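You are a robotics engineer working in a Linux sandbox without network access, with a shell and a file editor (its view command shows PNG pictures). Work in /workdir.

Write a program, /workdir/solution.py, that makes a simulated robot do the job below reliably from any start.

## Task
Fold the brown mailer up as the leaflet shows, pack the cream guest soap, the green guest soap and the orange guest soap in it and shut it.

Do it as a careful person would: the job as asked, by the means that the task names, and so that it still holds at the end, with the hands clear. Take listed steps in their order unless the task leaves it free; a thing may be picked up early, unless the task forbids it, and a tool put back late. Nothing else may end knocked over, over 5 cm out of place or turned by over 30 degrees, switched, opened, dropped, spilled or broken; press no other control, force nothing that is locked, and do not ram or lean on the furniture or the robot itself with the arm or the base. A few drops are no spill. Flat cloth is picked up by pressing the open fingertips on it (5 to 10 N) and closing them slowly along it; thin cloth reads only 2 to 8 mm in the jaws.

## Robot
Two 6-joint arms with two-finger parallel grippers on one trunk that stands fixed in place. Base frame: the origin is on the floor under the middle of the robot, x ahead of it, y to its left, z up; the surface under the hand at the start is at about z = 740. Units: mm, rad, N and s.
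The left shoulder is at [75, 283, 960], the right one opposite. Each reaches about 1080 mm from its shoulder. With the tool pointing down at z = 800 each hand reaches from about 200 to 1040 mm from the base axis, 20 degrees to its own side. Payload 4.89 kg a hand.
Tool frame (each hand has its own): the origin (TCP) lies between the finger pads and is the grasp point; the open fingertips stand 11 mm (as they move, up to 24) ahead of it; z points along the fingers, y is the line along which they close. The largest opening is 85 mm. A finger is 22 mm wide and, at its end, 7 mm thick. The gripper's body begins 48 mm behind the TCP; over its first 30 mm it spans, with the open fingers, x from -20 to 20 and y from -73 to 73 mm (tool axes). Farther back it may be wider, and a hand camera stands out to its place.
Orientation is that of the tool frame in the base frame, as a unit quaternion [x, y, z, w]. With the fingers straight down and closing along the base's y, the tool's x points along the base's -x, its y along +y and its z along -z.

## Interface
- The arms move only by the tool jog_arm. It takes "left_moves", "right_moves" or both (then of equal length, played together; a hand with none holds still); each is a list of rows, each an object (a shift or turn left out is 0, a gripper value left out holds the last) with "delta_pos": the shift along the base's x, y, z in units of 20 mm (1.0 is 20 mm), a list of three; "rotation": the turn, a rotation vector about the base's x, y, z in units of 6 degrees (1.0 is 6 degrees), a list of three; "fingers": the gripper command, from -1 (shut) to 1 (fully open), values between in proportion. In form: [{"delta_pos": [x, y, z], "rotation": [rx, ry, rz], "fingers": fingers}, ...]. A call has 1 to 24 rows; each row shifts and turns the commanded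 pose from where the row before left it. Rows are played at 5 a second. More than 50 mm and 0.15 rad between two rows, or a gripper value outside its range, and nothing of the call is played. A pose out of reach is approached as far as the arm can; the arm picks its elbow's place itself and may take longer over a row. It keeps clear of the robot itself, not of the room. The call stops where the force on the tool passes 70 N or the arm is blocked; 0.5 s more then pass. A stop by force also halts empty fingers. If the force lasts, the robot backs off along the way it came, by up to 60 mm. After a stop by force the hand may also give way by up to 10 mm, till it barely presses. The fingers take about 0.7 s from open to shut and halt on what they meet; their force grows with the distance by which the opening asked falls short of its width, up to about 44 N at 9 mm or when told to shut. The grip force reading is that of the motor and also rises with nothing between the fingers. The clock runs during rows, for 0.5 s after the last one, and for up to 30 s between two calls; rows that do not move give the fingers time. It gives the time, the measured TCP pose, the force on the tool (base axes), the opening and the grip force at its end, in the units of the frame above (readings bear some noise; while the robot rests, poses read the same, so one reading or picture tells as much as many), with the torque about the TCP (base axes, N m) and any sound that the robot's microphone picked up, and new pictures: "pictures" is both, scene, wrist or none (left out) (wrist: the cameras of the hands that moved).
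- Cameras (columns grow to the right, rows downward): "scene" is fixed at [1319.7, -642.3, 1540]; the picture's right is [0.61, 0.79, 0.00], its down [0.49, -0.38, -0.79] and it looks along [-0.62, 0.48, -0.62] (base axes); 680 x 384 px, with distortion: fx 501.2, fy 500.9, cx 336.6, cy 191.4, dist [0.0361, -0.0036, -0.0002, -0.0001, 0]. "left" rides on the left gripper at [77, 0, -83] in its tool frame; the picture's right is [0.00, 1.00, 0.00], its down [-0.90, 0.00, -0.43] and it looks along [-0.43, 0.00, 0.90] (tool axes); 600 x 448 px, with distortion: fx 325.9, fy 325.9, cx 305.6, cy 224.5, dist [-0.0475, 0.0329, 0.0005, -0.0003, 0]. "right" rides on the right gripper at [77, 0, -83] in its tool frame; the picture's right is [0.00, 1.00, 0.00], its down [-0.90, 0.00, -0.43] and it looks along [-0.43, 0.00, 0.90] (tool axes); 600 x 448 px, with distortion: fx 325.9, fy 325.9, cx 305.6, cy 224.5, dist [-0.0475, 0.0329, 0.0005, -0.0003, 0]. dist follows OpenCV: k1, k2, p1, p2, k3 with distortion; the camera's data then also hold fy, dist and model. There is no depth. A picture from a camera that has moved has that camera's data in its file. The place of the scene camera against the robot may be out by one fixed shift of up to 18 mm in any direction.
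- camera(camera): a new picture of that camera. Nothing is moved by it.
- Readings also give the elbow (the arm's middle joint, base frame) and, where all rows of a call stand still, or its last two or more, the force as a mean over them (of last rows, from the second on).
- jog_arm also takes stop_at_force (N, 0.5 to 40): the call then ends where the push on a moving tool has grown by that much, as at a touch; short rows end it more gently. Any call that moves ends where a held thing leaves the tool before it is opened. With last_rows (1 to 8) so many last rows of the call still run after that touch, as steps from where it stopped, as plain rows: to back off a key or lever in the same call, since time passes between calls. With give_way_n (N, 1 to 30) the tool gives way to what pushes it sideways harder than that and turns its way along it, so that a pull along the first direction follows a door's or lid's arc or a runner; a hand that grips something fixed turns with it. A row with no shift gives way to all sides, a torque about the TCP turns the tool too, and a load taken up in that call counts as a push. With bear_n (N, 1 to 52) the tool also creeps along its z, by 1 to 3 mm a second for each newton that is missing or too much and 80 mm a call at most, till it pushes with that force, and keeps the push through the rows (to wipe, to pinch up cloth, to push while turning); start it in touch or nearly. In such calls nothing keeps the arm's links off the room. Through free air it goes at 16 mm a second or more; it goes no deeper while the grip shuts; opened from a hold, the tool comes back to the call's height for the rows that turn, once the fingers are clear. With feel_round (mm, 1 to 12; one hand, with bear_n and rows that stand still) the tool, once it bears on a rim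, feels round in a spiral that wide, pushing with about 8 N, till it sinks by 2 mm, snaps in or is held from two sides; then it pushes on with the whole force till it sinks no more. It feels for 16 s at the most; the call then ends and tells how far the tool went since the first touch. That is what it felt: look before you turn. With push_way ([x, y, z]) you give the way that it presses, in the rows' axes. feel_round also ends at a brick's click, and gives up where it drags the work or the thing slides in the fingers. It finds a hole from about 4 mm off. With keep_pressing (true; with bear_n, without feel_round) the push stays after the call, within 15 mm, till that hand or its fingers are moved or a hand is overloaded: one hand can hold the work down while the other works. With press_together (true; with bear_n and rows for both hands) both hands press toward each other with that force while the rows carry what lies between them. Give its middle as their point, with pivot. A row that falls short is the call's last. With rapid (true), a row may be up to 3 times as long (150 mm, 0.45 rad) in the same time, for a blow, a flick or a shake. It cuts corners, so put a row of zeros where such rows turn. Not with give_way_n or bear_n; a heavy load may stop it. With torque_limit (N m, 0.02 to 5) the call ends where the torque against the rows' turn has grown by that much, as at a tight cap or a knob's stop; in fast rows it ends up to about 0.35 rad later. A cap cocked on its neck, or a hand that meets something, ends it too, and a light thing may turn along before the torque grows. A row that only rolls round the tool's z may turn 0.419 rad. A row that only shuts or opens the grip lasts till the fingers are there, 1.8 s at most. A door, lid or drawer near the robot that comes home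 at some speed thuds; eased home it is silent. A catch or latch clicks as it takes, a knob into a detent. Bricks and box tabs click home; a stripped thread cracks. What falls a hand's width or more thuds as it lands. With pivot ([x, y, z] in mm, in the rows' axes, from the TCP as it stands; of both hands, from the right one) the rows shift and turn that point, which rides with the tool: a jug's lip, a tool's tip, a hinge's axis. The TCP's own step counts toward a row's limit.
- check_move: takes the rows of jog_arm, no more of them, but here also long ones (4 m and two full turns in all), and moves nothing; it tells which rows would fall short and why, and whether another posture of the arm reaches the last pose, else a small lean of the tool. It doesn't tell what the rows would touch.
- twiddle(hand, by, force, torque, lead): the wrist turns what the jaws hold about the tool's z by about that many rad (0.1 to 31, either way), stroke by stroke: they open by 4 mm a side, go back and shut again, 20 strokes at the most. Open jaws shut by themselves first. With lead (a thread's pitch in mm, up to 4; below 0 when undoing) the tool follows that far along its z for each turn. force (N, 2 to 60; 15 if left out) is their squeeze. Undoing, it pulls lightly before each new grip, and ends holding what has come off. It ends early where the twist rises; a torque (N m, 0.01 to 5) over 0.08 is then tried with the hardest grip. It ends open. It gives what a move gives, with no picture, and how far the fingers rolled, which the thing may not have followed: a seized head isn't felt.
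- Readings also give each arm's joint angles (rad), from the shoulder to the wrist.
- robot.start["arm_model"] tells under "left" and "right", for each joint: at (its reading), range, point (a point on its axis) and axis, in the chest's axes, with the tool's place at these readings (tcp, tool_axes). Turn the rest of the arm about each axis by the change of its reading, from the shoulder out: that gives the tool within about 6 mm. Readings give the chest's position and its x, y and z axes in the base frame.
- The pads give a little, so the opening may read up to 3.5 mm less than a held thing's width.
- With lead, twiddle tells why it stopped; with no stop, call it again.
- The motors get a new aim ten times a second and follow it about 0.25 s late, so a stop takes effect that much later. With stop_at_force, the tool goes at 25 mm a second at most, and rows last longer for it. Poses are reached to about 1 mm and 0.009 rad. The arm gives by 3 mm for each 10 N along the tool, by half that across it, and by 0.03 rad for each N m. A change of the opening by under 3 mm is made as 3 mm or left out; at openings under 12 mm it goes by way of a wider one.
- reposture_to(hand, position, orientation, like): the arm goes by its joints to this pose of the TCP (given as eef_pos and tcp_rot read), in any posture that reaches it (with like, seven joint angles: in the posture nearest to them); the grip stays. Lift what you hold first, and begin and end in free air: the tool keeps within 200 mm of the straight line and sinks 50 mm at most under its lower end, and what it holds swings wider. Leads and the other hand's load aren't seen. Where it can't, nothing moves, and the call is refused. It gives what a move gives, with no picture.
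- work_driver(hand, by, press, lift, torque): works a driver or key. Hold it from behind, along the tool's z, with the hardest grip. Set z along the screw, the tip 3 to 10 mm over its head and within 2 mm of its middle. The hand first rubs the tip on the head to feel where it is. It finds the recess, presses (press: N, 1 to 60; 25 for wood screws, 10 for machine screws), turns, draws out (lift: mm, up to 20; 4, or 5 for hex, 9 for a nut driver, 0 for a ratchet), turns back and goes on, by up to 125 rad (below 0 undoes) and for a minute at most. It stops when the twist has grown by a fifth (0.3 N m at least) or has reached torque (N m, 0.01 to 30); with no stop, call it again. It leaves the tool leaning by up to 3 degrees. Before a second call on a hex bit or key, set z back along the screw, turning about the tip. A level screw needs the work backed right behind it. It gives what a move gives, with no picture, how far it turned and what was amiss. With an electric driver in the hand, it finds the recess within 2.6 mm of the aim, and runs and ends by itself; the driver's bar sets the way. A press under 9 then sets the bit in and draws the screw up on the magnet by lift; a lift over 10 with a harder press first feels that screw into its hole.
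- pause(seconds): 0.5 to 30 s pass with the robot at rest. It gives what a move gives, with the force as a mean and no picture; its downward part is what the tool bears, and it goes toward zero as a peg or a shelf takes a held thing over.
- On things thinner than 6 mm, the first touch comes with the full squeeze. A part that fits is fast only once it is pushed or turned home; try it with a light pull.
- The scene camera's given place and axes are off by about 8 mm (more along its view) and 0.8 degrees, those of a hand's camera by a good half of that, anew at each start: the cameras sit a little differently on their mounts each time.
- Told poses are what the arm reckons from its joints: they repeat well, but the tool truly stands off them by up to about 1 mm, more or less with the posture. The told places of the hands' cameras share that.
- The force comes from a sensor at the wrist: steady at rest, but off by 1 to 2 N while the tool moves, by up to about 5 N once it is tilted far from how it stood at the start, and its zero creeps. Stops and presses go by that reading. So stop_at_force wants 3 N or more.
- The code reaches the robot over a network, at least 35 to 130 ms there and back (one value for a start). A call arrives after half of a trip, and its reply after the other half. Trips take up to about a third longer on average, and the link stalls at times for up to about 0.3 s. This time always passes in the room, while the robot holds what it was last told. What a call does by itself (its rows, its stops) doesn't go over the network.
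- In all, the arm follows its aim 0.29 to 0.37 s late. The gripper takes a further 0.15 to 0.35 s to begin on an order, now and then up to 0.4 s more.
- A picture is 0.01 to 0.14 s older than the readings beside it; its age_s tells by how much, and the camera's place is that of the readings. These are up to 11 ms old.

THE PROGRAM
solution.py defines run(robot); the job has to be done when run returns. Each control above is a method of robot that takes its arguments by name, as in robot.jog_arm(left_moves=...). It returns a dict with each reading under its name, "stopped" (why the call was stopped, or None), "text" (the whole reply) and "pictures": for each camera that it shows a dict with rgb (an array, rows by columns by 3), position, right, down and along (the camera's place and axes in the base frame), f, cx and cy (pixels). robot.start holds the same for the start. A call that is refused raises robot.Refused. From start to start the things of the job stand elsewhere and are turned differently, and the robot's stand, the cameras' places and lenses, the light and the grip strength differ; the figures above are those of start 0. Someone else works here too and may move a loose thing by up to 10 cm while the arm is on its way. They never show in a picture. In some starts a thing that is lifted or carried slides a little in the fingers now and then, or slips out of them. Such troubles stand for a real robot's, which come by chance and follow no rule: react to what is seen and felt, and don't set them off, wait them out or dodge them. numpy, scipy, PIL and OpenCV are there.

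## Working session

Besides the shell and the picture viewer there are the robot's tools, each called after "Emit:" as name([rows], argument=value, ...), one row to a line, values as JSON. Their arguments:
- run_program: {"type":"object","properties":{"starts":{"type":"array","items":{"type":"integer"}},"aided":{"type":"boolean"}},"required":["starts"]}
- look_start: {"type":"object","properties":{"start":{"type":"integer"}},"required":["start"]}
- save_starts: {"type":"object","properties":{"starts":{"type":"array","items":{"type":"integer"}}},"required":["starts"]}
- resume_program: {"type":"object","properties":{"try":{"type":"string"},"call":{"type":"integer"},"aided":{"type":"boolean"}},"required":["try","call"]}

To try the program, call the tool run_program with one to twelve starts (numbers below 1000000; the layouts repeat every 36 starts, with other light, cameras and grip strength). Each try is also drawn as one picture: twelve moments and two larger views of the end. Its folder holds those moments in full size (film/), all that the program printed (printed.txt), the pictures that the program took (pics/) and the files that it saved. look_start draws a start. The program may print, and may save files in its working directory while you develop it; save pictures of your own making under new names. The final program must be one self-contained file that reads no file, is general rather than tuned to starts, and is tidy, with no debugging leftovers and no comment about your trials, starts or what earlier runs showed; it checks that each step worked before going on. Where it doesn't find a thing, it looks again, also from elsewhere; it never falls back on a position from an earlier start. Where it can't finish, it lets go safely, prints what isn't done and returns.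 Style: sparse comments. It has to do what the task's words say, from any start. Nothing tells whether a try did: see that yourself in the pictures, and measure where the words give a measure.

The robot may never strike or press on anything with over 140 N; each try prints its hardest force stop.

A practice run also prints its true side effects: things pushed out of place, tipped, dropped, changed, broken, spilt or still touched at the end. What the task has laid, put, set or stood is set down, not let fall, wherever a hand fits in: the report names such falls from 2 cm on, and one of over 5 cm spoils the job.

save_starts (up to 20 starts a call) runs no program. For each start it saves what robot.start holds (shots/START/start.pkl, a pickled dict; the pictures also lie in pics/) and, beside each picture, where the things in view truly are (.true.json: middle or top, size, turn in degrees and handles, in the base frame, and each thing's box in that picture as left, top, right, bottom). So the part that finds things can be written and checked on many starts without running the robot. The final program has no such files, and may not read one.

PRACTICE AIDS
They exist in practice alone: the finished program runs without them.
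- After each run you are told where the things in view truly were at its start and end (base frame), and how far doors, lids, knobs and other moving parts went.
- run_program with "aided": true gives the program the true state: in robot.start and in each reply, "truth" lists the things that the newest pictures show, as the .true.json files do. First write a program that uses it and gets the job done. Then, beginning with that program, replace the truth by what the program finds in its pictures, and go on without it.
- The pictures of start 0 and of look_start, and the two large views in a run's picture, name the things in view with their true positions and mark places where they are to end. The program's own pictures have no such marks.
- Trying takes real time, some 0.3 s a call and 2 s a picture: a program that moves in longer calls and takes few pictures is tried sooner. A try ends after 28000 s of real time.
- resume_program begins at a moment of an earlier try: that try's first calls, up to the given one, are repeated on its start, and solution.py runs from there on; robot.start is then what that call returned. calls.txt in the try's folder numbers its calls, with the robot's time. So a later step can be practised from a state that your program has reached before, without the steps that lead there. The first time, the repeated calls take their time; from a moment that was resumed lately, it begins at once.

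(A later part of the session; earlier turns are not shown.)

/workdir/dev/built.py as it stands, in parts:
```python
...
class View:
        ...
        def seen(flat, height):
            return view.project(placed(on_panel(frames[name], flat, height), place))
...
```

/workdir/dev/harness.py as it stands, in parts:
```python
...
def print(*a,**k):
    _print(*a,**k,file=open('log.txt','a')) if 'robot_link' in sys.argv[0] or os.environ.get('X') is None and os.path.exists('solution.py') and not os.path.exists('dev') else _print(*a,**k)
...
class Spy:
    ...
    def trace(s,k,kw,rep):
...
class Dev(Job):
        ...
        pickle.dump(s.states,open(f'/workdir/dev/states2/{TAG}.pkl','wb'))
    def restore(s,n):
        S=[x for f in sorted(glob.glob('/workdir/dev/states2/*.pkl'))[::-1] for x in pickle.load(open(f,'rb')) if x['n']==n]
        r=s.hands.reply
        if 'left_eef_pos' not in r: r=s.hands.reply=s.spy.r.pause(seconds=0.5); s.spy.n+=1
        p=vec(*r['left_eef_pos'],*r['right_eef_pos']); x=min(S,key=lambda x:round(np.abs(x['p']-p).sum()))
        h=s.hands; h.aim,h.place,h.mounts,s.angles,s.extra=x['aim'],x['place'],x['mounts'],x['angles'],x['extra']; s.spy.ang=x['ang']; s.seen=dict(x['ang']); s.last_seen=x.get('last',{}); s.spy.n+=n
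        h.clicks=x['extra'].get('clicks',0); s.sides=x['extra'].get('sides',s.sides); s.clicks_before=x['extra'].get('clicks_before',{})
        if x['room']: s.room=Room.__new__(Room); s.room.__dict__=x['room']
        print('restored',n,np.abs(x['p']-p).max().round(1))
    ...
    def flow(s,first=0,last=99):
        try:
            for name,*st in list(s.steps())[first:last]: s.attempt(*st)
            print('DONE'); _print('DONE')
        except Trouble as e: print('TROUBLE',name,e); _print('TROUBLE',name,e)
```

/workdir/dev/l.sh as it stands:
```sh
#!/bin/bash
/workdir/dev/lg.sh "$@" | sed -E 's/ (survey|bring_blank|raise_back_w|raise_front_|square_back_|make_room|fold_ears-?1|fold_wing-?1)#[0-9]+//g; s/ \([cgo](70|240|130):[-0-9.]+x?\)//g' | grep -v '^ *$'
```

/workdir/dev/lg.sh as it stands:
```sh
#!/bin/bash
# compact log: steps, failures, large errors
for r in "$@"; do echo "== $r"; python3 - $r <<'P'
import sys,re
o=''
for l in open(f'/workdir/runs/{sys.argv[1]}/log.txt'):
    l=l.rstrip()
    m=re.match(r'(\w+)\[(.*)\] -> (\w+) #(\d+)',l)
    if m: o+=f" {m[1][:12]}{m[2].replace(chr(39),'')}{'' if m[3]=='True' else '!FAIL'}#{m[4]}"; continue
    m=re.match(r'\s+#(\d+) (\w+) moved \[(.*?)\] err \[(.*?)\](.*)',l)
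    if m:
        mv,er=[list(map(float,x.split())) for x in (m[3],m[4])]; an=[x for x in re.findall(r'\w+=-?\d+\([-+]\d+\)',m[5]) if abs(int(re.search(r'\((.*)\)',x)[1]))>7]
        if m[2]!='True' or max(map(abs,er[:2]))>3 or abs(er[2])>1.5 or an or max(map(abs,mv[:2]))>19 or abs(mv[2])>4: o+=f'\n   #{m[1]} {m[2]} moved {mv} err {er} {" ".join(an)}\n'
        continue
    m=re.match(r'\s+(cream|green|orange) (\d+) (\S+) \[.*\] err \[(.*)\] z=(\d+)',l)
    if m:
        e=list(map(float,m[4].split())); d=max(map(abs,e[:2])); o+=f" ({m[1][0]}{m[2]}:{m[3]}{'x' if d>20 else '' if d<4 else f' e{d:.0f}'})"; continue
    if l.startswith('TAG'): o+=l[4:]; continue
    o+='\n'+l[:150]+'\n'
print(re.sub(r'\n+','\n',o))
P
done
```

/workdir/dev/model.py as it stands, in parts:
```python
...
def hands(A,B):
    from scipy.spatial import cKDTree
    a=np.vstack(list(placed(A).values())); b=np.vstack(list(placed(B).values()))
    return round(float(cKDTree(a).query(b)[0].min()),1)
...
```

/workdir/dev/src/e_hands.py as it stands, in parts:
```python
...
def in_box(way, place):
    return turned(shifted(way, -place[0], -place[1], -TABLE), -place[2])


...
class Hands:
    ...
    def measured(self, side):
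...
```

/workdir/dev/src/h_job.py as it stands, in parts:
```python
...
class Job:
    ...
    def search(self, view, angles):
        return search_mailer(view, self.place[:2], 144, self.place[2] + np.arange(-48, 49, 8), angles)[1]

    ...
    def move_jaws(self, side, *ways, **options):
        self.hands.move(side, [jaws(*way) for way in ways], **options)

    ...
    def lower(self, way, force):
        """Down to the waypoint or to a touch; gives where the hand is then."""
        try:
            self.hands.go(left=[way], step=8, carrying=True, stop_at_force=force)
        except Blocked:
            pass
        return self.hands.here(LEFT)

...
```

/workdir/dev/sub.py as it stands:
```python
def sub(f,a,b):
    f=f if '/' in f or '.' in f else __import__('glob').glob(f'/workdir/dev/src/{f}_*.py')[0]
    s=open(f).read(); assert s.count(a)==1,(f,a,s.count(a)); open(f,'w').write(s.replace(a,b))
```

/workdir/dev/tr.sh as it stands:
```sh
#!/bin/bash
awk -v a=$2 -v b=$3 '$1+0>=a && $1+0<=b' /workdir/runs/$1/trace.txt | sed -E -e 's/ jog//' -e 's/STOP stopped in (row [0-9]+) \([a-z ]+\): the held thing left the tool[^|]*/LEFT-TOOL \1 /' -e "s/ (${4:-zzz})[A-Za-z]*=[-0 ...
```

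```bash
cd /workdir; dev/tr.sh 071_start149 158 270 | cut -c1-250 | sed -E 's/ (LbackE|LfrontE|flap)=[-0-9]+//g' | grep -v "w84\.\|330 6\|33[0-9] [56]" | head -90
```

```text
158 t=392 l[6 35 3 -90 7 5] w0.0 F(-3 5 34) R[-1 -157 42 90 -0 0] w0.0 F(-0 -2 0)  | Rinner=90 Rtop=13 front=81 Router=8 back=83 RfrontE=84 RbackE=91 d=[ 0.3  0.4 -0.1]
159 pau t=396 l[6 35 3 -90 7 5] w0.0 F(-4 4 34) r[-1 -157 42 90 -0 0] w0.0 F(0 -2 0)  | Rinner=90 Rtop=12 front=81 Router=8 back=83 RfrontE=84 RbackE=91 d=[ 0.3  0.4 -0.1]
160 t=398 l[6 35 3 -90 7 5] w0.0 F(-4 5 35) R[-1 -226 81 90 -0 0] w0.0 F(-1 0 -0)  | front=81 back=83 Rinner=50 RfrontE=84 d=[ 0.3  0.4 -0.1]
161 t=401 l[6 35 3 -90 7 5] w0.0 F(-3 4 34) R[-1 -173 17 180 -0 0] w64.8 F(-0 0 0)  | Rinner=50 front=81 back=83 RfrontE=84 RbackE=91 d=[ 0.3  0.4 -0.1]
162 t=404 l[6 35 3 -90 7 5] w0.0 F(-3 4 34) R[-0 -158 35 180 -0 -0] w3.2 F(1 3 0)  | Rinner=81 Rtop=6 Router=2 front=81 RfrontE=84 RbackE=91 back=83 d=[ 0.3  0.4 -0.1]
163 t=407 l[6 35 4 -90 7 5] w0.0 F(-4 2 36) R[-1 -97 88 180 -0 0] w3.2 F(1 -2 -9)  | Rinner=3 Rtop=-2 front=81 back=83 Router=90 RbackE=91 RfrontE=89 d=[ 0.3  0.4 -0.1]
164 pau t=413 l[6 35 4 -90 7 5] w0.0 F(-4 2 36) r[-0 -97 89 180 -0 0] w3.2 F(0 -2 -9)  | Rinner=2 Rtop=-2 front=81 back=83 Router=90 RbackE=91 RfrontE=90 d=[ 0.3  0.4 -0.1]
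165 t=415 l[6 35 3 -90 7 5] w0.0 F(-3 2 33) R[-1 -106 80 180 -0 0] w49.6 F(-1 1 -1)  | Rinner=24 front=81 back=83 Router=62 RbackE=91 RfrontE=84 d=[ 0.3  0.4 -0.1]
166 t=416 l[6 35 3 -90 7 5] w0.0 F(-3 3 33) R[-1 -121 126 180 -0 -0] w49.6 F(-0 0 -1)  | front=81 Rinner=25 back=83 RfrontE=84 d=[ 0.3  0.4 -0.1]
167 t=418 l[6 35 3 -90 7 5] w0.0 F(-3 2 33) R[-0 -186 72 180 -0 -0] w0.0 F(-0 0 -0)  | Rinner=25 front=81 back=83 Router=50 RfrontE=84 RbackE=91 d=[ 0.3  0.4 -0.1]
168 t=420 l[6 35 3 -90 7 5] w0.0 F(-3 2 33) R[-0 -105 68 180 -0 -0] w0.0 F(0 -1 1)  | Rinner=34 Rtop=3 Router=87 front=81 RbackE=91 RfrontE=89 back=83 d=[ 0.3  0.4 -0.1]
169 t=422 l[6 35 3 -90 7 5] w0.0 F(-3 2 32) R[-0 -90 57 180 -0 -0] w0.0 F(-1 1 22)  | Rtop=72 Rinner=34 Router=92 RbackE=100 RfrontE=98 front=81 back=82 d=[ 0.3  0.4 -0.1]
170 pau t=429 l[6 35 3 -90 7 5] w0.0 F(-2 2 32) r[-0 -90 57 180 -0 -0] w0.0 F(-1 1 21)  | Rtop=78 Rinner=27 Router=91 RbackE=99 RfrontE=99 front=82 back=82 d=[ 0.3  0.4 -0.1]
171 t=430 l[6 35 3 -90 7 5] w0.0 F(-3 2 33) R[-1 -92 61 180 -0 -0] w0.0 F(-0 -0 0)  | Rtop=53 Rinner=27 Router=90 front=82 RbackE=91 RfrontE=90 back=82 d=[ 0.3  0.4 -0.1]
172 t=432 l[6 35 3 -90 7 5] w0.0 F(-2 2 33) R[-0 -105 56 180 -0 -0] w60.0 F(0 1 0)  | Rtop=56 Rinner=38 Router=85 RbackE=91 RfrontE=88 front=82 back=82 d=[ 0.3  0.4 -0.1]
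173 t=434 l[6 35 3 -90 7 5] w0.0 F(-3 2 33) R[-1 -84 53 180 -0 -12] w40.4 F(-2 -1 -0)  | Rtop=60 Rinner=44 Router=85 RbackE=91 RfrontE=88 front=82 back=82 d=[ 0.3  0.4 -0.1]
174 t=436 l[6 35 3 -90 7 5] w0.0 F(-3 1 34) R[-1 -82 40 180 -0 0] w40.4 F(-1 -0 1)  | Rtop=68 Rinner=53 Router=88 RbackE=91 RfrontE=89 front=82 back=82 d=[ 0.3  0.4 -0.1]
175 t=438 l[6 35 3 -90 7 5] w0.0 F(-3 2 33) R[-0 -83 30 180 -0 0] w34.0 F(1 0 2)  | Rtop=73 Rinner=64 Router=89 RbackE=91 RfrontE=91 front=82 back=82 d=[ 0.3  0.4 -0.1]
176 t=440 l[6 35 3 -90 7 5] w0.0 F(-2 2 33) R[-0 -88 15 180 -0 -0] w22.8 F(-0 -1 3)  | Rinner=83 Router=89 Rtop=80 RbackE=91 RfrontE=91 front=83 back=83 d=[ 0.3  0.4 -0.1]
177 t=442 l[6 35 3 -90 7 5] w0.0 F(-3 1 33) R[-0 -95 14 180 -0 -0] w9.6 F(1 2 1)  | Rinner=110 Router=90 Rtop=70 RbackE=90 RfrontE=90 front=83 back=83 d=[ 0.3  0.4 -0.1]
178 t=444 l[7 35 3 -90 6 5] w0.0 F(-2 2 33) R[0 -95 9 180 -0 0] w9.2 F(-3 -4 22)  | Rinner=106 Router=90 Rtop=74 RbackE=90 RfrontE=90 front=83 back=83 d=[ 0.3  0.4 -0.1]
179 t=447 l[7 35 3 -90 6 5] w0.0 F(-2 2 32) R[1 -95 3 180 -0 0] w9.2 F(-3 -8 30)  | Router=90 Rinner=104 Rtop=76 RfrontE=90 RbackE=90 front=83 back=83 d=[ 0.3  0.4 -0.1]
180 t=449 l[7 35 3 -90 6 5] w0.0 F(-1 3 31) R[1 -95 3 180 -0 -0] w9.2 F(-7 -13 50)  | Router=90 Rinner=104 Rtop=76 RfrontE=90 RbackE=90 front=83 back=83 d=[ 0.3  0.4 -0.1]
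181 t=451 l[7 35 3 -90 7 5] w0.0 F(-2 2 33) R[0 -79 -2 180 0 -0] w72.0 F(-1 -0 -0)  | Router=75 Rinner=61 RbackE=90 RfrontE=87 Rtop=46 front=83 back=83 d=[ 0.3  0.4 -0.1]
182 t=453 l[7 35 3 -90 7 5] w0.0 F(-3 2 33) R[-0 -150 137 180 0 0] w39.6 F(-0 1 0)  | front=83 back=83 Rinner=61 Rtop=45 d=[ 0.3  0.4 -0.1]
183 t=458 l[7 35 3 -90 7 5] w0.0 F(-2 2 33) R[111 -320 327 60 0 0] w60.0 F(-0 0 -0)  | front=83 back=83 RfrontE=84 RbackE=90 Rinner=61 d=[ 0.3  0.4 -0.1]
188 t=469 l[113 334 240 -60 0 0] w60.0 F(-1 -0 1) R[-74 0 307 0 0 -0] w85.2 F(0 0 -0)  | Rinner=61 back=83 RbackE=90 Rtop=45 front=83 d=[ 0.3  0.4 -0.1]
195 t=488 l[6 35 3 -90 7 5] w0.0 F(-4 2 34) R[-2 -136 174 180 -0 -25] w77.2 F(-1 -1 -1)  | front=83 back=83 Rinner=61 RfrontE=84 d=[-0.1 -0.8  0.2]
196 t=489 l[6 35 3 -90 7 5] w0.0 F(-4 2 34) R[-1 -138 101 180 -0 -25] w77.2 F(-1 -0 -1)  | front=83 Rinner=61 Rtop=45 back=83 Router=52 RfrontE=84 RbackE=90 d=[-0.1 -0.8  0.2]
197 t=492 l[6 35 3 -90 7 5] w0.0 F(-3 2 34) R[-1 -90 56 180 0 -25] w37.2 F(-1 -2 -2)  | Rtop=45 Rinner=61 Router=86 RbackE=90 RfrontE=89 front=83 back=83 d=[-0.1 -0.8  0.2]
198 t=495 l[6 35 3 -90 7 5] w0.0 F(-3 2 34) R[-1 -81 41 180 -0 -0] w41.6 F(-0 -1 1)  | Rtop=51 Rinner=69 Router=89 RbackE=90 RfrontE=89 front=83 back=83 d=[-0.1 -0.8  0.2]
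199 t=497 l[6 35 4 -90 7 5] w0.0 F(-2 0 2) R[0 -84 32 180 -0 0] w32.4 F(-0 -1 -0)  LEFT-TOOL row 5 | Rtop=59 Rinner=79 Router=90 RbackE=91 RfrontE=90 front=83 back=83 d=[-0.1 -0.8  0.2]
200 t=499 L[7 35 3 -90 6 6] w0.0 F(-2 -0 36) r[-0 -84 32 180 -0 0] w34.8 F(-0 -0 0)  | Rtop=56 Rinner=80 Router=88 RbackE=89 RfrontE=89 front=83 back=83 d=[-0.1 -0.8  0.2]
201 t=500 l[7 35 3 -90 6 6] w0.0 F(-2 0 36) R[0 -82 29 180 0 -0] w34.8 F(-1 -2 2)  | Rtop=57 Rinner=80 Router=90 RbackE=90 RfrontE=90 front=83 back=83 d=[-0.1 -0.8  0.2]
202 t=504 l[7 35 3 -90 6 6] w0.0 F(-2 0 36) R[0 -88 14 180 0 0] w24.4 F(-0 -3 0)  | Rinner=94 Router=90 Rtop=67 RbackE=91 RfrontE=90 front=83 back=83 d=[-0.1 -0.8  0.2]
203 t=506 l[7 35 3 -90 6 6] w0.0 F(-2 1 36) R[0 -95 13 180 0 0] w9.2 F(-1 -4 1)  | Rinner=110 Router=90 Rtop=70 RbackE=90 RfrontE=90 front=83 back=83 d=[-0.1 -0.8  0.2]
204 t=508 l[7 36 3 -90 6 6] w0.0 F(-2 1 35) R[1 -95 5 180 -0 0] w9.2 F(-2 -8 17)  | Router=90 Rinner=109 Rtop=71 RfrontE=90 RbackE=90 front=83 back=83 d=[-0.1  0.2  0.2]
205 t=511 l[7 36 3 -90 6 6] w0.0 F(-1 2 34) R[1 -95 3 180 -0 -0] w9.2 F(-7 -14 41)  | Router=90 Rinner=108 Rtop=72 RfrontE=90 RbackE=90 front=83 back=83 d=[-0.1  0.2  0.2]
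206 t=513 l[7 36 3 -90 6 6] w0.0 F(-1 3 34) R[1 -95 3 180 -0 -0] w9.2 F(-7 -15 52)  | Router=90 Rinner=108 Rtop=72 RfrontE=90 RbackE=90 front=83 back=83 d=[0.9 0.2 0.2]
207 t=515 l[6 36 3 -90 6 6] w0.0 F(-2 3 36) R[-0 -77 -3 180 0 -0] w71.6 F(0 -1 -0)  | Router=76 Rinner=64 RbackE=90 RfrontE=87 Rtop=46 front=83 back=83 d=[-0.1  1.2  0.2]
208 t=516 l[6 36 3 -90 6 6] w0.0 F(-3 4 36) R[0 -149 137 180 0 -0] w39.6 F(-0 0 -0)  | front=83 back=83 Rinner=64 Rtop=45 d=[-0.1  1.2  0.2]
209 t=521 l[6 36 3 -90 6 6] w0.0 F(-2 3 36) R[113 -319 327 60 -0 -0] w59.6 F(-0 0 0)  | front=83 back=83 RfrontE=84 RbackE=90 Rinner=64 d=[0.9 1.2 0.2]
214 t=534 l[111 333 239 -60 -0 0] w60.0 F(-1 -0 1) R[48 1 248 0 16 0] w82.4 F(-1 0 1)  | Rinner=64 front=83 RfrontE=84 Rtop=45 back=83 RbackE=90 d=[-0.1  1.2  0.2]
216 t=537 l[111 333 239 -60 -0 0] w60.0 F(-1 -0 1) R[-73 1 306 -0 -0 0] w82.8 F(0 0 -1)  | Rinner=64 back=83 RbackE=90 Rtop=45 front=83 d=[-0.1  1.2  0.2]
223 t=554 l[5 35 3 -90 7 6] w0.0 F(-5 -1 35) R[-0 -134 173 180 0 -25] w75.6 F(-1 -1 -1)  | front=83 back=83 Rinner=64 RfrontE=84 d=[-0.2 -1.2  0.1]
224 t=555 l[5 35 3 -90 7 6] w0.0 F(-5 -1 34) R[-1 -137 101 180 0 -25] w75.6 F(-1 -0 -1)  | front=83 Rinner=64 Rtop=45 back=83 Router=52 RfrontE=84 RbackE=90 d=[-0.2 -1.2  0.1]
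225 t=558 l[5 35 3 -90 7 6] w0.0 F(-5 -0 34) R[-0 -88 56 180 -0 -25] w36.8 F(-2 -2 -2)  | Rtop=45 Rinner=64 Router=88 RbackE=90 RfrontE=89 front=83 back=83 d=[-0.2 -1.2  0.1]
226 t=561 l[6 35 3 -90 7 6] w0.0 F(-5 -0 35) R[-0 -80 40 180 -0 -0] w40.4 F(-1 -2 1)  | Rtop=50 Rinner=70 Router=90 RbackE=90 RfrontE=90 front=83 back=83 d=[-0.2 -1.2  0.1]
227 t=563 l[6 36 4 -90 7 5] w0.0 F(-3 -1 4) R[1 -85 31 180 -0 1] w34.8 F(0 -0 -1)  LEFT-TOOL row 5 | Rtop=56 Rinner=82 Router=88 RbackE=91 RfrontE=89 front=83 back=83 d=[ 0.8 -1.2  0.1]
228 t=564 L[7 36 3 -90 6 5] w0.0 F(0 3 35) r[1 -85 30 180 -0 0] w34.8 F(1 -0 0)  | Rtop=56 Rinner=82 Router=88 RbackE=91 RfrontE=89 front=83 back=83 d=[ 0.8 -1.2  0.1]
229 t=565 l[7 36 3 -90 6 6] w0.0 F(0 3 34) R[-0 -83 30 180 -0 -0] w34.8 F(1 -1 0)  | Rtop=56 Rinner=81 Router=89 RbackE=91 RfrontE=89 front=83 back=83 d=[ 0.8 -1.2  0.1]
230 t=567 l[7 36 3 -90 6 6] w0.0 F(-0 3 35) R[-1 -88 15 180 0 0] w24.4 F(0 -2 2)  | Rinner=94 Router=89 Rtop=66 RbackE=90 RfrontE=89 front=83 back=83 d=[ 0.8 -1.2  0.1]
231 t=569 l[7 36 3 -90 6 6] w0.0 F(-0 3 34) R[-1 -96 13 180 0 0] w9.2 F(-2 -3 1)  | Rinner=111 Router=90 Rtop=69 RbackE=90 RfrontE=90 front=83 back=83 d=[ 0.8 -1.2  0.1]
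232 t=572 l[7 36 3 -90 6 6] w0.0 F(0 3 34) R[-0 -96 8 180 -0 0] w9.2 F(-3 -9 22)  | Rinner=110 Router=90 Rtop=70 RbackE=90 RfrontE=90 front=83 back=83 d=[ 0.8 -1.2  0.1]
233 t=574 l[7 36 3 -90 6 6] w0.0 F(0 4 33) R[1 -95 3 180 -0 -0] w9.2 F(-4 -11 32)  | Router=90 Rinner=108 Rtop=72 RbackE=90 RfrontE=90 front=83 back=83 d=[ 0.8 -1.2  0.1]
234 t=577 l[7 36 3 -90 6 6] w0.0 F(1 4 33) R[1 -95 3 180 -0 -0] w9.2 F(-7 -15 49)  | Router=90 Rinner=108 Rtop=72 RbackE=90 RfrontE=90 front=83 back=83 d=[ 0.8 -0.2  0.1]
235 t=578 l[6 37 3 -90 6 5] w0.0 F(-2 7 35) R[-1 -78 -2 180 0 0] w72.0 F(0 -1 0)  | Router=73 Rinner=65 RbackE=89 RfrontE=86 Rtop=46 front=83 back=83 d=[0.8 1.8 0.1]
236 t=580 l[6 37 3 -90 6 5] w0.0 F(-2 7 35) R[-1 -150 138 180 0 0] w40.0 F(-0 0 -1)  | front=83 back=83 Rinner=65 Rtop=45 d=[0.8 1.8 0.1]
237 t=586 l[6 37 3 -90 6 5] w0.0 F(-2 6 35) R[112 -319 327 60 -0 -0] w60.8 F(-1 1 -0)  | front=83 back=83 RfrontE=84 RbackE=89 Rinner=65 d=[0.8 1.8 0.1]
242 t=599 l[111 331 239 -60 -0 -0] w60.0 F(-1 -0 0) R[48 -0 249 0 16 -0] w85.2 F(-1 0 0)  | Rinner=65 front=83 RfrontE=84 Rtop=45 back=83 RbackE=89 d=[-0.2  1.8  0.1]
244 t=601 l[111 330 239 -60 -0 -0] w60.0 F(-2 -0 0) R[-73 -0 307 0 -0 0] w85.2 F(0 0 -1)  | Rinner=65 back=83 RbackE=89 Rtop=45 d=[-0.2  1.8  0.1]
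251 t=618 l[5 35 3 -90 7 6] w0.0 F(-5 -1 33) R[-1 -135 174 180 0 -25] w76.0 F(-1 -0 -2)  | front=83 back=83 Rinner=65 RfrontE=84 d=[ 0.  -0.8 -0.1]
252 t=619 l[5 35 3 -90 7 6] w0.0 F(-4 -1 31) R[-0 -137 101 180 0 -25] w76.0 F(-1 -0 -1)  | front=83 Rinner=65 Rtop=45 back=83 Router=52 RfrontE=84 RbackE=89 d=[ 0.  -0.8 -0.1]
253 t=623 l[5 35 3 -90 7 6] w0.0 F(-4 0 32) R[-0 -89 57 180 0 -25] w37.2 F(-1 -2 -1)  | Rtop=45 Rinner=65 Router=87 RbackE=89 RfrontE=89 front=83 back=83 d=[ 0.  -0.8 -0.1]
254 t=625 l[5 35 3 -90 7 6] w0.0 F(-4 -0 32) R[-0 -81 42 180 -0 -0] w40.4 F(0 -1 -0)  | Rtop=49 Rinner=70 Router=89 RbackE=89 RfrontE=89 front=83 back=83 d=[ 0.  -0.8 -0.1]
255 t=626 l[5 35 3 -90 7 6] w0.0 F(-4 -0 32) R[-1 -83 31 180 -0 0] w34.4 F(-0 -2 1)  | Rtop=55 Rinner=81 Router=90 RbackE=91 RfrontE=90 front=83 back=83 d=[ 0.  -0.8 -0.1]
256 t=629 l[5 35 3 -90 7 5] w0.0 F(-4 0 32) R[-0 -89 16 180 0 0] w24.0 F(-1 -3 3)  | Rinner=96 Router=90 Rtop=64 RbackE=90 RfrontE=90 front=83 back=83 d=[ 0.  -0.8 -0.1]
257 t=631 l[5 35 3 -90 7 5] w0.0 F(-4 0 32) R[-0 -96 15 180 -0 0] w9.6 F(-1 -6 3)  | Rinner=112 Router=90 Rtop=68 RbackE=90 RfrontE=90 front=83 back=83 d=[ 0.  -0.8 -0.1]
258 t=634 l[5 35 3 -90 7 5] w0.0 F(-2 2 31) R[-0 -96 11 180 0 0] w9.2 F(-2 -10 21)  | Rinner=110 Router=90 Rtop=70 RbackE=90 RfrontE=90 front=83 back=83 d=[ 0.  -0.8 -0.1]
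259 t=636 l[5 35 3 -90 7 5] w0.0 F(-2 3 31) R[1 -96 3 180 0 0] w9.2 F(-2 -9 23)  | Router=90 Rinner=109 Rtop=71 RfrontE=90 RbackE=90 front=83 back=83 d=[ 0.  -0.8 -0.1]
260 t=639 l[5 35 3 -90 6 5] w0.0 F(-1 4 30) R[1 -96 3 180 -0 0] w9.2 F(-7 -17 49)  | Router=90 Rinner=108 Rtop=72 RfrontE=90 RbackE=90 front=83 back=83 d=[ 0.  -0.8 -0.1]
261 t=641 l[5 36 3 -90 7 5] w0.0 F(-3 4 31) R[-0 -77 -1 180 0 0] w71.6 F(-0 -0 -0)  | Router=74 Rinner=66 RbackE=90 RfrontE=86 Rtop=46 front=83 back=83 d=[ 0.   1.2 -0.1]
262 t=643 l[5 36 3 -90 7 5] w0.0 F(-2 1 31) R[-1 -150 138 180 0 0] w39.6 F(-0 1 -0)  | front=83 back=83 Rinner=65 Rtop=45 d=[ 0.   1.2 -0.1]
263 t=648 l[5 36 3 -90 7 5] w0.0 F(-2 2 31) R[111 -319 328 60 0 -0] w59.6 F(-0 1 -0)  | front=83 back=83 RfrontE=84 RbackE=90 Rinner=65 d=[ 0.   1.2 -0.1]
266 t=657 l[112 328 239 -60 -0 -0] w60.0 F(-1 -0 1) R[47 1 249 0 16 0] w85.2 F(-1 0 1)  | front=83 Rinner=65 RfrontE=84 Rtop=45 back=83 RbackE=90 d=[ 0.   0.2 -0.1]
268 t=659 l[112 328 239 -60 -0 -0] w60.0 F(-1 0 1) R[-73 1 307 0 0 -0] w85.2 F(-0 -0 0)  | Rinner=65 back=83 RbackE=90 Rtop=45 d=[ 0.   0.2 -0.1]
270 t=662 l[112 326 239 -60 -0 -0] w60.0 F(-1 0 1) R[112 -319 340 60 0 -0] w59.6 F(-1 1 -0)  | Rtop=45 Rinner=65 RfrontE=84 d=[-0.  -1.8  0. ]
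```

```bash
cd /workdir; cat > dev/roll.py <<'P'
import sys,re,glob
for d in sorted(sum([glob.glob('/workdir/runs/'+a) for a in sys.argv[1:]],[])):
    L=open(d+'/trace.txt').read().split('\n'); out=[]; step=''
    for l in L:
        if re.match(r'[a-z]',l): step=l; out.append('\n   '+l[9:]) if 'fold_side' in l else 0; continue
        if 'fold_side' not in step: continue
        S='R' if '-1' in step else 'L'
        m=re.search(S+r'\[(.*?)\] w(\S+) F\((.*?)\)',l)
        if not m: continue
        p=list(map(float,m[1].split())); w=float(m[2])
        if 90<abs(p[1])<100 and p[2]<22 and 8<w<16 and abs(p[3])>170:
            g=lambda k:(re.search(' '+k+r'=(-?\d+)',l) or [0,'?'])[1]
            out.append(f"[x{p[0]:.0f} z{p[2]:.0f} w{w:.0f} F{m[3].split()[2]} t{g(S+'top')} f{g('front')} b{g('back')}{' CLICK' if 'click' in l else ''}]")
    print(d[14:],''.join(out))
P
python3 dev/roll.py '071*' '070*' | cut -c1-200
```

```text
070_start108 
   [-1][x-0 z15 w9 F4 t70 f84 b84][x-0 z14 w9 F32 t75 f84 b84][x1 z10 w9 F36 t83 f87 b87 CLICK]
   [1][x0 z16 w10 F1 t75 f89 b?][x0 z16 w10 F8 t76 f89 b?][x0 z15 w10 F34 t82 f89 b? CLICK]
070_start109 
   [-1][x-0 z15 w9 F4 t71 f84 b84][x0 z14 w10 F30 t82 f87 b87 CLICK]
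   [1][x1 z15 w10 F8 t72 f89 b?][x1 z14 w10 F36 t82 f89 b? CLICK]
070_start113 
   [-1][x0 z14 w9 F2 t70 f83 b83][x0 z14 w9 F33 t70 f83 b83][x1 z14 w9 F44 t72 f83 b83][x1 z12 w10 F46 t79 f83 b83]
   [1][x0 z16 w10 F7 t73 f89 b?][x0 z16 w10 F36 t74 f89 b?][x1 z16 w10 F48 t78 f89 b?][x1 z15 w10 F55 t84 f89 b? CLICK]
070_start121 
   [-1][x-1 z14 w9 F3 t70 f84 b84][x-1 z13 w9 F35 t72 f84 b84][x-1 z12 w9 F43 t82 f87 b87 CLICK]
   [1][x1 z17 w10 F9 t72 f90 b?][x1 z17 w10 F37 t74 f90 b?][x1 z16 w10 F47 t81 f90 b? CLICK]
070_start122 
   [-1][x-0 z15 w9 F5 t71 f84 b84][x0 z13 w9 F30 t81 f87 b87 CLICK]
   [1][x1 z18 w9 F9 t71 f89 b?][x1 z16 w10 F30 t81 f89 b? CLICK]
070_start128 
   [-1][x-2 z15 w9 F3 t71 f84 b84][x-1 z11 w9 F25 t81 f87 b87 CLICK]
   [1][x1 z16 w10 F8 t71 f89 b?][x2 z11 w10 F23 t81 f89 b? CLICK]
070_start130 
   [-1][x-1 z14 w9 F1 t69 f83 b84][x-0 z14 w9 F35 t70 f83 b84][x-0 z12 w9 F43 t82 f87 b87 CLICK]
   [1][x0 z17 w10 F6 t71 f89 b?][x1 z13 w10 F26 t80 f89 b? CLICK]
070_start137 
   [-1][x-0 z15 w9 F5 t70 f84 b84][x1 z11 w9 F27 t81 f86 b86 CLICK]
   [1][x3 z15 w10 F9 t72 f90 b?][x3 z14 w10 F40 t75 f90 b?][x3 z13 w10 F54 t83 f90 b? CLICK]
070_start138 
   [-1][x1 z16 w9 F7 t70 f84 b84][x1 z16 w9 F29 t74 f84 b84][x2 z11 w9 F32 t81 f86 b86 CLICK]
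   [1][x0 z16 w10 F8 t73 f89 b?][x1 z16 w10 F34 t75 f89 b?][x1 z15 w10 F45 t82 f89 b? CLICK]
070_start143 
   [-1][x0 z15 w9 F4 t70 f84 b84][x0 z14 w9 F31 t71 f84 b84][x0 z13 w9 F40 t81 f86 b85 CLICK]
   [1][x-0 z17 w10 F9 t72 f89 b?][x0 z13 w10 F24 t81 f89 b? CLICK]
071_start144 
   [-1][x-0 z16 w9 F4 t70 f84 b84][x1 z12 w9 F21 t80 f87 b87 CLICK]
   [1][x1 z16 w10 F8 t72 f90 b?][x2 z12 w10 F30 t82 f90 b? CLICK]
071_start145 
   [-1][x-1 z14 w9 F5 t70 f84 b84][x-1 z13 w9 F30 t82 f87 b87 CLICK]
   [1][x0 z15 w10 F10 t71 f89 b?][x1 z12 w10 F31 t82 f89 b? CLICK]
071_start149 
   [-1][x-0 z14 w10 F1 t70 f83 b83][x0 z9 w9 F22 t74 f83 b83][x1 z3 w9 F30 t76 f83 b83][x1 z3 w9 F50 t76 f83 b83]
   [-1][x0 z13 w9 F1 t70 f83 b83][x1 z5 w9 F17 t71 f83 b83][x1 z3 w9 F41 t72 f83 b83][x1 z3 w9 F52 t72 f83 b83]
   [-1][x-1 z13 w9 F1 t69 f83 b83][x-0 z8 w9 F22 t70 f83 b83][x1 z3 w9 F32 t72 f83 b83][x1 z3 w9 F49 t72 f83 b83]
   [-1][x-0 z15 w10 F3 t68 f83 b83][x-0 z11 w9 F21 t70 f83 b83][x1 z3 w9 F23 t71 f83 b83][x1 z3 w9 F49 t72 f83 b83]
071_start157 
   [-1][x-0 z15 w9 F5 t69 f83 b83][x0 z15 w9 F29 t69 f83 b83][x0 z15 w9 F43 t72 f83 b83][x1 z13 w9 F47 t78 f83 b83]
   [-1]
   [1][x1 z17 w10 F11 t76 f89 b?][x1 z17 w10 F36 t78 f89 b?][x2 z15 w10 F47 t83 f89 b? CLICK]
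071_start158 
   [-1][x0 z15 w9 F5 t72 f84 b84][x0 z13 w10 F32 t82 f86 b86 CLICK]
   [1][x-0 z16 w10 F9 t72 f89 b?][x-0 z15 w10 F34 t80 f89 b? CLICK]
071_start166 
   [-1][x-1 z15 w9 F6 t71 f83 b83][x-0 z14 w9 F31 t74 f83 b83][x0 z9 w9 F31 t78 f83 b83][x1 z3 w9 F35 t80 f87 b87 CLICK]
   [1][x1 z17 w10 F8 t73 f90 b?][x1 z14 w10 F27 t80 f90 b? CLICK]
071_start179 
   [-1][x1 z17 w9 F9 t71 f84 b84][x1 z17 w9 F30 t71 f84 b84][x1 z16 w9 F37 t80 f84 b84 CLICK]
   [1][x1 z17 w10 F7 t72 f90 b?][x2 z17 w10 F32 t74 f90 b?][x2 z16 w10 F42 t81 f90 b? CLICK]
071_start215 
   [-1][x-0 z16 w10 F6 t71 f84 b84][x-0 z15 w10 F27 t80 f87 b86 CLICK]
   [1][x-0 z16 w10 F-4 t72 f89 b?][x-0 z15 w10 F34 t81 f89 b? CLICK]
```

```bash
cd /workdir; cat > dev/roll2.py <<'P'
import sys,re,glob
rows=[]
for d in sorted(sum([glob.glob('/workdir/runs/'+a) for a in sys.argv[1:]],[])):
    L=open(d+'/trace.txt').read().split('\n'); step=''; cur=None; seen=set()
    for l in L:
        if re.match(r'[a-z]',l):
            step=l; cur=None
            if 'fold_side' in l and l not in seen: seen.add(l); cur=dict(d=d[14:],s=l[10:-1],st=[]); rows.append(cur)
            continue
        if cur is None: continue
        S='R' if '-1' in step else 'L'
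        m=re.search('['+S+S.lower()+r']\[(.*?)\] w(\S+) F\((.*?)\)',l)
        if not m: continue
        p=list(map(float,m[1].split())); w=float(m[2]); F=list(map(float,m[3].split()))
        g=lambda k:(re.search(' '+k+r'=(-?\d+)',l) or [0,'?'])[1]
        if 'pau' in l and 50<p[2]<64 and w<1:
            dd=re.search(r'd=\[(.*)\]',l); cur['cr']=(g(S+'top'),g(S+'inner'),g(S+'outer'),F[2],p[1],p[2],dd and dd[1].split()[1])
        if 90<abs(p[1])<100 and p[2]<22 and 8<w<16 and abs(p[3])>170: cur['st'].append((F[2],g(S+'top'),'click' in l))
rows=[r for r in rows if 'cr' in r and r['st']]
for r in sorted(rows,key=lambda r:(r['s'],int(r['cr'][0]))):
    print(r['d'][:3],r['d'][9:].ljust(3),r['s'].rjust(2),'top,in,out,F,y,z,dy',*r['cr'],'->',' '.join(f"{F:.0f}/{t}{'!' if c else ''}" for F,t,c in r['st']))
P
python3 dev/roll2.py '071*' '070*' '069*' | cut -c1-150 | sed 's/top,in,out,F,y,z,dy//; s/\.0 / /g'
```

```text
069 85  -1  74 33 90 20 -89 56 -0.5 -> 0/68 31/68 41/70 41/75
070 113 -1  77 16 92 25 -89 57 -0.2 -> 2/70 33/70 44/72 46/79
071 149 -1  78 27 91 21 -90 57 0.4 -> 1/70 22/74 30/76 50/76
071 157 -1  79 31 89 20 -91 56 0.3 -> 5/69 29/69 43/72 47/78
071 166 -1  79 19 92 23 -89 56 1. -> 6/71 31/74 31/78 35/80!
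070 130 -1  80 32 88 20 -91 57 0.9 -> 1/69 35/70 43/82!
070 121 -1  82 32 89 19 -91 55 -0.2 -> 3/70 35/72 43/82!
070 143 -1  82 34 90 18 -89 56 0.6 -> 4/70 31/71 40/81!
069 101 -1  83 28 86 20 -92 56 0.5 -> 2/72 26/82!
070 138 -1  83 32 89 20 -90 56 -0.2 -> 7/70 29/74 32/81!
069 104 -1  84 29 88 20 -91 56 -0.9 -> 4/69 32/77 33/82!
069 106 -1  84 27 90 24 -91 56 0.3 -> 5/70 28/82!
069 73  -1  84 35 89 18 -90 55 0.6 -> 1/71 31/72 41/80 44/84!
069 77  -1  84 29 90 18 -89 56 0.5 -> 7/71 25/81!
069 94  -1  84 36 88 18 -90 55 0.8 -> 5/70 29/82!
070 109 -1  84 36 90 18 -89 55 0.8 -> 4/71 30/82!
071 144 -1  84 32 90 20 -89 56 -0.3 -> 4/70 21/80!
071 145 -1  84 29 88 21 -91 56 0.6 -> 5/70 30/82!
071 179 -1  84 36 90 18 -89 54 0.7 -> 9/71 30/71 37/80!
069 100 -1  85 32 89 20 -90 55 -0.1 -> 5/71 29/83!
071 215 -1  85 28 90 21 -90 55 0.3 -> 6/71 27/80!
070 108 -1  86 31 88 19 -91 55 0.5 -> 4/70 32/75 36/83!
070 137 -1  86 32 90 21 -90 56 0. -> 5/70 27/81!
069 78  -1  87 33 89 19 -90 55 -0.5 -> 5/69 24/81!
069 103 -1  88 32 88 17 -90 55 0.2 -> 6/70 32/74 39/84!
069 86  -1  88 29 90 24 -89 55 0.2 -> 8/71 29/83!
070 122 -1  88 29 89 21 -91 55 -0.1 -> 5/71 30/81!
070 128 -1  88 32 88 18 -91 55 -0.1 -> 3/71 25/81!
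071 158 -1  91 29 88 22 -91 56 -0.6 -> 5/72 32/82!
069 78   1  94 21 86 22 93 55 -1. -> 9/70 34/74 43/83!
070 138  1  94 24 87 21 92 55 -0.6 -> 8/73 34/75 45/82!
071 158  1  96 22 87 24 92 55 -1.2 -> 9/72 34/80!
069 101  1  98 28 90 24 92 54 -1. -> 7/74 -8/71 21/81!
069 103  1  98 27 88 22 92 54 -1.1 -> 7/72 34/78 42/82!
069 104  1  98 28 89 22 92 55 -0.3 -> 6/72 32/81!
069 106  1  98 28 88 24 93 55 -0.7 -> 12/72 35/81!
069 73   1  98 28 90 27 91 55 0. -> 11/72 38/80!
069 77   1  98 28 89 27 93 55 0.2 -> 10/72 35/82!
069 85   1  98 29 89 26 92 54 -1.7 -> 10/71 39/81!
069 86   1  98 29 90 25 91 54 -0.6 -> 9/74 -8/71 32/81!
069 94   1  98 30 89 27 93 55 -0.7 -> 13/71 38/76 48/84!
070 108  1  98 26 88 23 92 55 -0.9 -> 1/75 -1/75 8/76 34/82!
070 109  1  98 27 88 24 92 54 -0.5 -> 8/72 36/82!
070 113  1  98 28 89 24 92 54 -0.6 -> 7/73 36/74 48/78 55/84!
070 121  1  98 27 88 25 91 55 -1. -> 9/72 37/74 47/81!
070 122  1  98 28 88 20 92 54 -0.2 -> 9/71 30/81!
070 128  1  98 28 89 24 92 54 -0.2 -> 8/71 23/81!
070 130  1  98 25 88 21 92 54 0.3 -> 6/71 26/80!
070 137  1  98 28 89 24 91 54 -0.1 -> 9/72 40/75 54/83!
070 143  1  98 27 89 23 93 55 0.4 -> 9/72 24/81!
071 144  1  98 29 88 24 92 55 -0.6 -> 8/72 30/82!
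071 145  1  98 29 90 27 92 55 -0.3 -> 10/71 31/82!
071 157  1  98 28 89 27 91 54 -0.5 -> 11/76 36/78 47/83!
071 166  1  98 28 90 24 92 54 0.2 -> 8/73 27/80!
071 179  1  98 28 88 24 92 55 -0.2 -> 7/72 32/74 42/81!
071 215  1  98 26 88 22 92 55 -0.6 -> -4/72 34/81!
069 100  1  99 28 90 24 91 54 -0.6 -> 11/71 25/81!
```

```bash
cd /workdir; for r in 071_start149 071_start157 071_start166 070_start113 069_start85; do echo $r $(grep "fold_ears\[-1\]" runs/$r/log.txt); done
python3 - <<'P'
import sys; sys.path.insert(0,'dev')
from sub import sub
sub('h', """        self.move_jaws(side, (96, 96, 64), (92, 92, 58), (92, 92, 46), step=4, settle=1)
""", """        self.move_jaws(side, (96, 96, 64), (92, 92, 58), (92, 92, 46), step=4, settle=1)
        y = 184 - side * in_box(self.hands.measured(side), self.place)[1]
        self.move_jaws(side, (y, y, 39), step=4, settle=1)
""")
P
cat > solution.py <<'P'
exec(open('/workdir/dev/harness.py').read())
def run(robot):
    j=Dev(robot); j.restore(N); j.flow(7,11)
N=146
P
```

```text
071_start149 fold_ears[-1] -> True #145 t=363
071_start157 fold_ears[-1] -> True #150 t=377
071_start166 fold_ears[-1] -> True #146 t=370
070_start113 fold_ears[-1] -> True #144 t=359
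069_start85 fold_ears[-1] -> True #144 t=366
```

```bash
cd /workdir; python3 - <<'P'
import sys; sys.path.insert(0,'dev')
from sub import sub
sub('/workdir/dev/harness.py', "def restore(s,n):", "def restore(s,n=None):")
sub('/workdir/dev/harness.py', "if x['n']==n]", "if n in (None,x['n'])]")
sub('/workdir/dev/harness.py', "x=min(S,key=lambda x:round(np.abs(x['p']-p).sum()))", "x=min(S,key=lambda x:round(np.abs(x['p']-p).sum()+abs(x['t']-r['time'])/5)); n=x['n']")
P
cat > solution.py <<'P'
exec(open('/workdir/dev/harness.py').read())
def run(robot):
    j=Dev(robot); j.restore(); j.flow(7,11)
P
```

```text
(no output)
```

Emit:
resume_program(try="071_start149", call=145, aided=true)

```text
start 149: the program ran to its end; ended at 677 s after 128 calls; force stops 0; side effects: none; picture: runs/072_start149/film.png
truly, at the start (base frame, mm): brown mailer middle [740.0, -60.0, 741.0], turned 90.0 degrees; cream guest soap middle [680.0, 243.0, 755.0], turned -1.0 degrees; brown mailer inside top [736.0, -60.0, 743.0], turned 90.0 degrees; green guest soap middle [685.0, 317.0, 755.0], turned -6.0 degrees; orange guest soap middle [689.0, 391.0, 755.0], turned -2.0 degrees; brown mailer left lid wing middle [574.0, -166.0, 741.0], turned to 0.0 degrees (shut 90.0, open 0.0); brown mailer lid middle [576.0, -60.0, 741.0], turned to -0.0 degrees (shut 90.0, open 0.0); brown mailer tuck flap middle [498.0, -60.0, 741.0], turned to -0.0 degrees (shut 90.0, open 0.0); brown mailer back wall middle [657.0, -60.0, 741.0], turned to -0.0 degrees (shut 90.0, open 0.0); brown mailer left back ear middle [658.0, -180.0, 741.0], turned to 0.0 degrees (shut 90.0, open 0.0); brown mailer right lid wing middle [574.0, 46.0, 741.0], turned to 0.0 degrees (shut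 90.0, open 0.0); brown mailer left outer wall middle [740.0, -185.0, 741.0], turned to -0.0 degrees (shut 90.0, open 0.0); brown mailer right back ear middle [658.0, 60.0, 741.0], turned to 0.0 degrees (shut 90.0, open 0.0); brown mailer left wall top middle [740.0, -215.0, 741.0], turned to 0.0 degrees (shut 90.0, open 0.0); brown mailer left inner wall middle [740.0, -244.0, 741.0], turned to 0.0 degrees (shut 90.0, open 0.0); guest soap tray middle [685.0, 317.0, 746.0], turned -3.0 degrees
truly, at the end (base frame, mm): brown mailer middle [470.0, 21.0, 741.0], turned 93.0 degrees; cream guest soap middle [680.0, 243.0, 755.0], turned -1.0 degrees; brown mailer inside top [466.0, 21.0, 743.0], turned 93.0 degrees; green guest soap middle [685.0, 317.0, 755.0], turned -6.0 degrees; orange guest soap middle [689.0, 391.0, 755.0], turned -2.0 degrees; brown mailer left lid wing middle [416.0, -88.0, 851.0], turned to 0.0 degrees (shut 90.0, open 0.0); mailer leaflet middle [465.0, -491.0, 873.0], turned 92.0 degrees; brown mailer tuck flap middle [420.0, 19.0, 924.0], turned to 30.9 degrees (shut 90.0, open 0.0); brown mailer left wall top middle [475.0, -74.0, 795.0], turned to 79.5 degrees (shut 90.0, open 0.0); brown mailer left outer wall middle [475.0, -77.0, 768.0], turned to 89.6 degrees (shut 90.0, open 0.0); brown mailer lid middle [411.0, 18.0, 849.0], turned to -1.4 degrees (shut 90.0, open 0.0); guest soap tray middle [685.0, 317.0, 746.0], turned -3.0 degrees
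truly, parts that move: brown mailer left lid wing turns from 90 (shut) to 0 (open) degrees: 0 at the start, 0 to 0.1 on the way, 0 at the end; brown mailer lid turns from 90 (shut) to 0 (open) degrees: -0 at the start, -1.4 to 8.5 on the way, -1.4 at the end; brown mailer tuck flap turns from 90 (shut) to 0 (open) degrees: -0 at the start, -0 to 89.3 on the way, 30.9 at the end; brown mailer back wall turns from 90 (shut) to 0 (open) degrees: -0 at the start, -0.1 to 147.3 on the way, 89.3 at the end; brown mailer left back ear turns from 90 (shut) to 0 (open) degrees: 0 at the start, -26.7 to 154.4 on the way, 89.5 at the end; brown mailer right lid wing turns from 90 (shut) to 0 (open) degrees: 0 at the start, -8.6 to 1.2 on the way, -0.6 at the end; brown mailer left outer wall turns from 90 (shut) to 0 (open) degrees: -0 at the start, -0.1 to 91.7 on the way, 89.6 at the end; brown mailer right back ear turns from 90 (shut) to 0 (open) degrees: 0 at the start, -26.7 to 155 on the way, 89.5 at the end
DONE
```

```bash
cd /workdir; python3 dev/roll2.py '072*' | sed 's/top,in,out,F,y,z,dy//; s/\.0 / /g'; dev/l.sh 072_start149; dev/tr.sh 072_start149 167 186 | cut -c1-250 | sed -E 's/ (LbackE|LfrontE|flap)=[-0-9]+//g'
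```

```text
072 149 -1  81 22 91 35 -90 56 0.2 -> 4/70 16/80!
072 149  1  99 29 90 44 91 54 -1.1 -> 7/72 22/81!
== 072_start149
1798418360_11114_303
restored 145 0.3
   #192 True moved [0.3, 0.2, -0.1] err [-5.3, 0.8, -1.8] 
   #193 True moved [5.3, -0.8, 1.8] err [-0.6, 0.3, -0.3] back=88(-11)
 fold_side-1#193 fold_side1#273
DONE
167 t=417 l[6 35 3 -90 7 5] w0.0 F(-3 2 34) R[-1 -186 72 180 -0 0] w0.0 F(-0 1 0)  | Rinner=26 front=81 back=83 Router=50 RfrontE=84 RbackE=91 d=[ 0.3  0.2 -1.1]
168 t=419 l[6 35 3 -90 7 5] w0.0 F(-3 2 34) R[-0 -105 68 180 -0 0] w0.0 F(-0 -1 1)  | Rinner=34 Rtop=3 Router=87 front=81 RbackE=91 RfrontE=89 back=83 d=[ 0.3  0.2 -1.1]
169 t=422 l[6 35 3 -90 7 5] w0.0 F(-3 2 33) R[0 -90 57 180 -0 -0] w0.0 F(-1 0 22)  | Rtop=73 Rinner=34 Router=92 RbackE=101 RfrontE=99 front=81 back=82 d=[ 0.3  0.2 -1.1]
170 t=423 l[6 35 3 -90 7 5] w0.0 F(-2 2 33) R[0 -90 57 180 -0 -1] w0.0 F(-5 2 36)  | Rtop=76 Rinner=28 Router=91 RbackE=98 RfrontE=99 front=81 back=82 d=[ 0.3  0.2 -1.1]
171 pau t=430 l[6 35 3 -90 7 5] w0.0 F(-2 2 33) r[0 -90 56 180 -0 -1] w0.0 F(-4 2 35)  | Rtop=81 Rinner=22 Router=91 RbackE=97 RfrontE=99 front=82 back=83 d=[ 0.3  0.2 -0.1]
172 t=432 l[6 35 3 -90 7 5] w0.0 F(-3 2 34) R[-0 -92 61 180 -0 0] w0.0 F(-1 -0 1)  | Rtop=55 Rinner=25 Router=90 front=82 RbackE=91 RfrontE=90 back=83 d=[ 0.3  0.2 -0.1]
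173 t=433 l[6 35 3 -90 7 5] w0.0 F(-3 2 34) R[0 -105 55 180 -0 0] w60.0 F(0 0 0)  | Rtop=59 Rinner=39 Router=82 RfrontE=88 RbackE=91 front=82 back=83 d=[ 0.3  0.2 -0.1]
174 t=435 l[6 35 3 -90 7 5] w0.0 F(-2 2 34) R[0 -83 53 180 -0 -12] w40.8 F(-1 -1 -1)  | Rtop=60 Rinner=44 Router=86 RbackE=91 RfrontE=89 front=82 back=83 d=[ 0.3  0.2 -1.1]
175 t=437 l[6 35 3 -90 7 5] w0.0 F(-3 1 34) R[-0 -81 41 180 0 0] w40.4 F(0 0 1)  | Rtop=70 Rinner=51 Router=88 RbackE=91 RfrontE=89 front=82 back=83 d=[ 0.3  0.2 -1.1]
176 t=439 l[6 35 3 -90 7 5] w0.0 F(-3 1 34) R[-0 -83 30 180 -0 -0] w35.2 F(-0 -0 1)  | Rtop=74 Rinner=63 Router=89 RbackE=89 RfrontE=89 front=83 back=83 d=[ 0.3  0.2 -1.1]
177 t=442 l[6 35 4 -90 7 5] w0.0 F(-2 0 3) R[-0 -89 14 180 -0 0] w23.2 F(1 1 0)  LEFT-TOOL row 6 | Rinner=76 Router=89 Rtop=86 RbackE=90 RfrontE=89 front=84 back=84 d=[ 0.3  0.2 -1.1]
178 t=443 L[7 35 3 -90 6 6] w0.0 F(-2 -1 37) r[-0 -89 13 180 -0 0] w23.6 F(1 1 -1)  | Rinner=76 Router=89 Rtop=86 RbackE=90 RfrontE=89 front=84 back=84 d=[ 0.3  0.2 -1.1]
179 t=444 l[7 35 3 -90 6 6] w0.0 F(-2 -0 36) R[-0 -88 13 180 -0 0] w23.6 F(-1 -1 -0)  | Rinner=76 Router=89 Rtop=86 RbackE=90 RfrontE=90 front=84 back=84 d=[ 0.3  0.2 -1.1]
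180 t=446 l[7 35 3 -90 6 6] w0.0 F(-2 -0 36) R[0 -95 15 180 -0 -0] w9.6 F(-1 -2 4)  | Rinner=110 Router=90 Rtop=70 RbackE=90 RfrontE=90 front=84 back=84 d=[ 0.3  0.2 -1.1]
181 t=449 l[7 35 3 -90 6 6] w0.0 F(-2 0 36) R[1 -95 9 180 -0 -0] w9.6 F(-1 -5 16) heard: click, click | Rinner=100 Router=90 Rtop=80 RfrontE=90 RbackE=90 front=84 back=84 d=[ 0.3  0.2 -1.1]
182 t=451 l[7 35 3 -90 6 6] w0.0 F(-2 -0 36) R[-0 -95 11 180 0 0] w38.4 F(-0 0 -0)  | Rinner=100 Router=90 Rtop=80 RbackE=90 RfrontE=90 front=88 back=87 d=[ 0.3  0.2 -1.1]
183 t=453 l[7 35 3 -90 6 6] w0.0 F(-2 1 36) R[-0 -150 131 180 0 -0] w38.8 F(-0 1 -0)  | front=88 back=88 Rtop=80 Rinner=100 d=[ 0.3  0.2 -1.1]
184 t=458 l[7 35 3 -90 6 6] w0.0 F(-2 -0 36) R[112 -320 327 60 0 -0] w58.8 F(-0 1 -0)  | front=88 back=88 Rinner=100 RfrontE=90 Rtop=80 d=[ 0.3  0.2 -1.1]
185 pau t=460 l[7 35 3 -90 6 6] w0.0 F(-2 -0 36) r[112 -319 331 60 0 -0] w58.8 F(-0 0 0)  | front=88 back=88 Rinner=100 RfrontE=90 Rtop=80 d=[ 0.3  0.2 -1.1]
186 t=461 L[15 43 111 -90 7 6] w0.0 F(-2 0 0) r[112 -319 330 60 0 -0] w58.8 F(-0 0 -0)  | front=88 back=88 Rtop=80 d=[ 0.3  0.2 -0.1]
```

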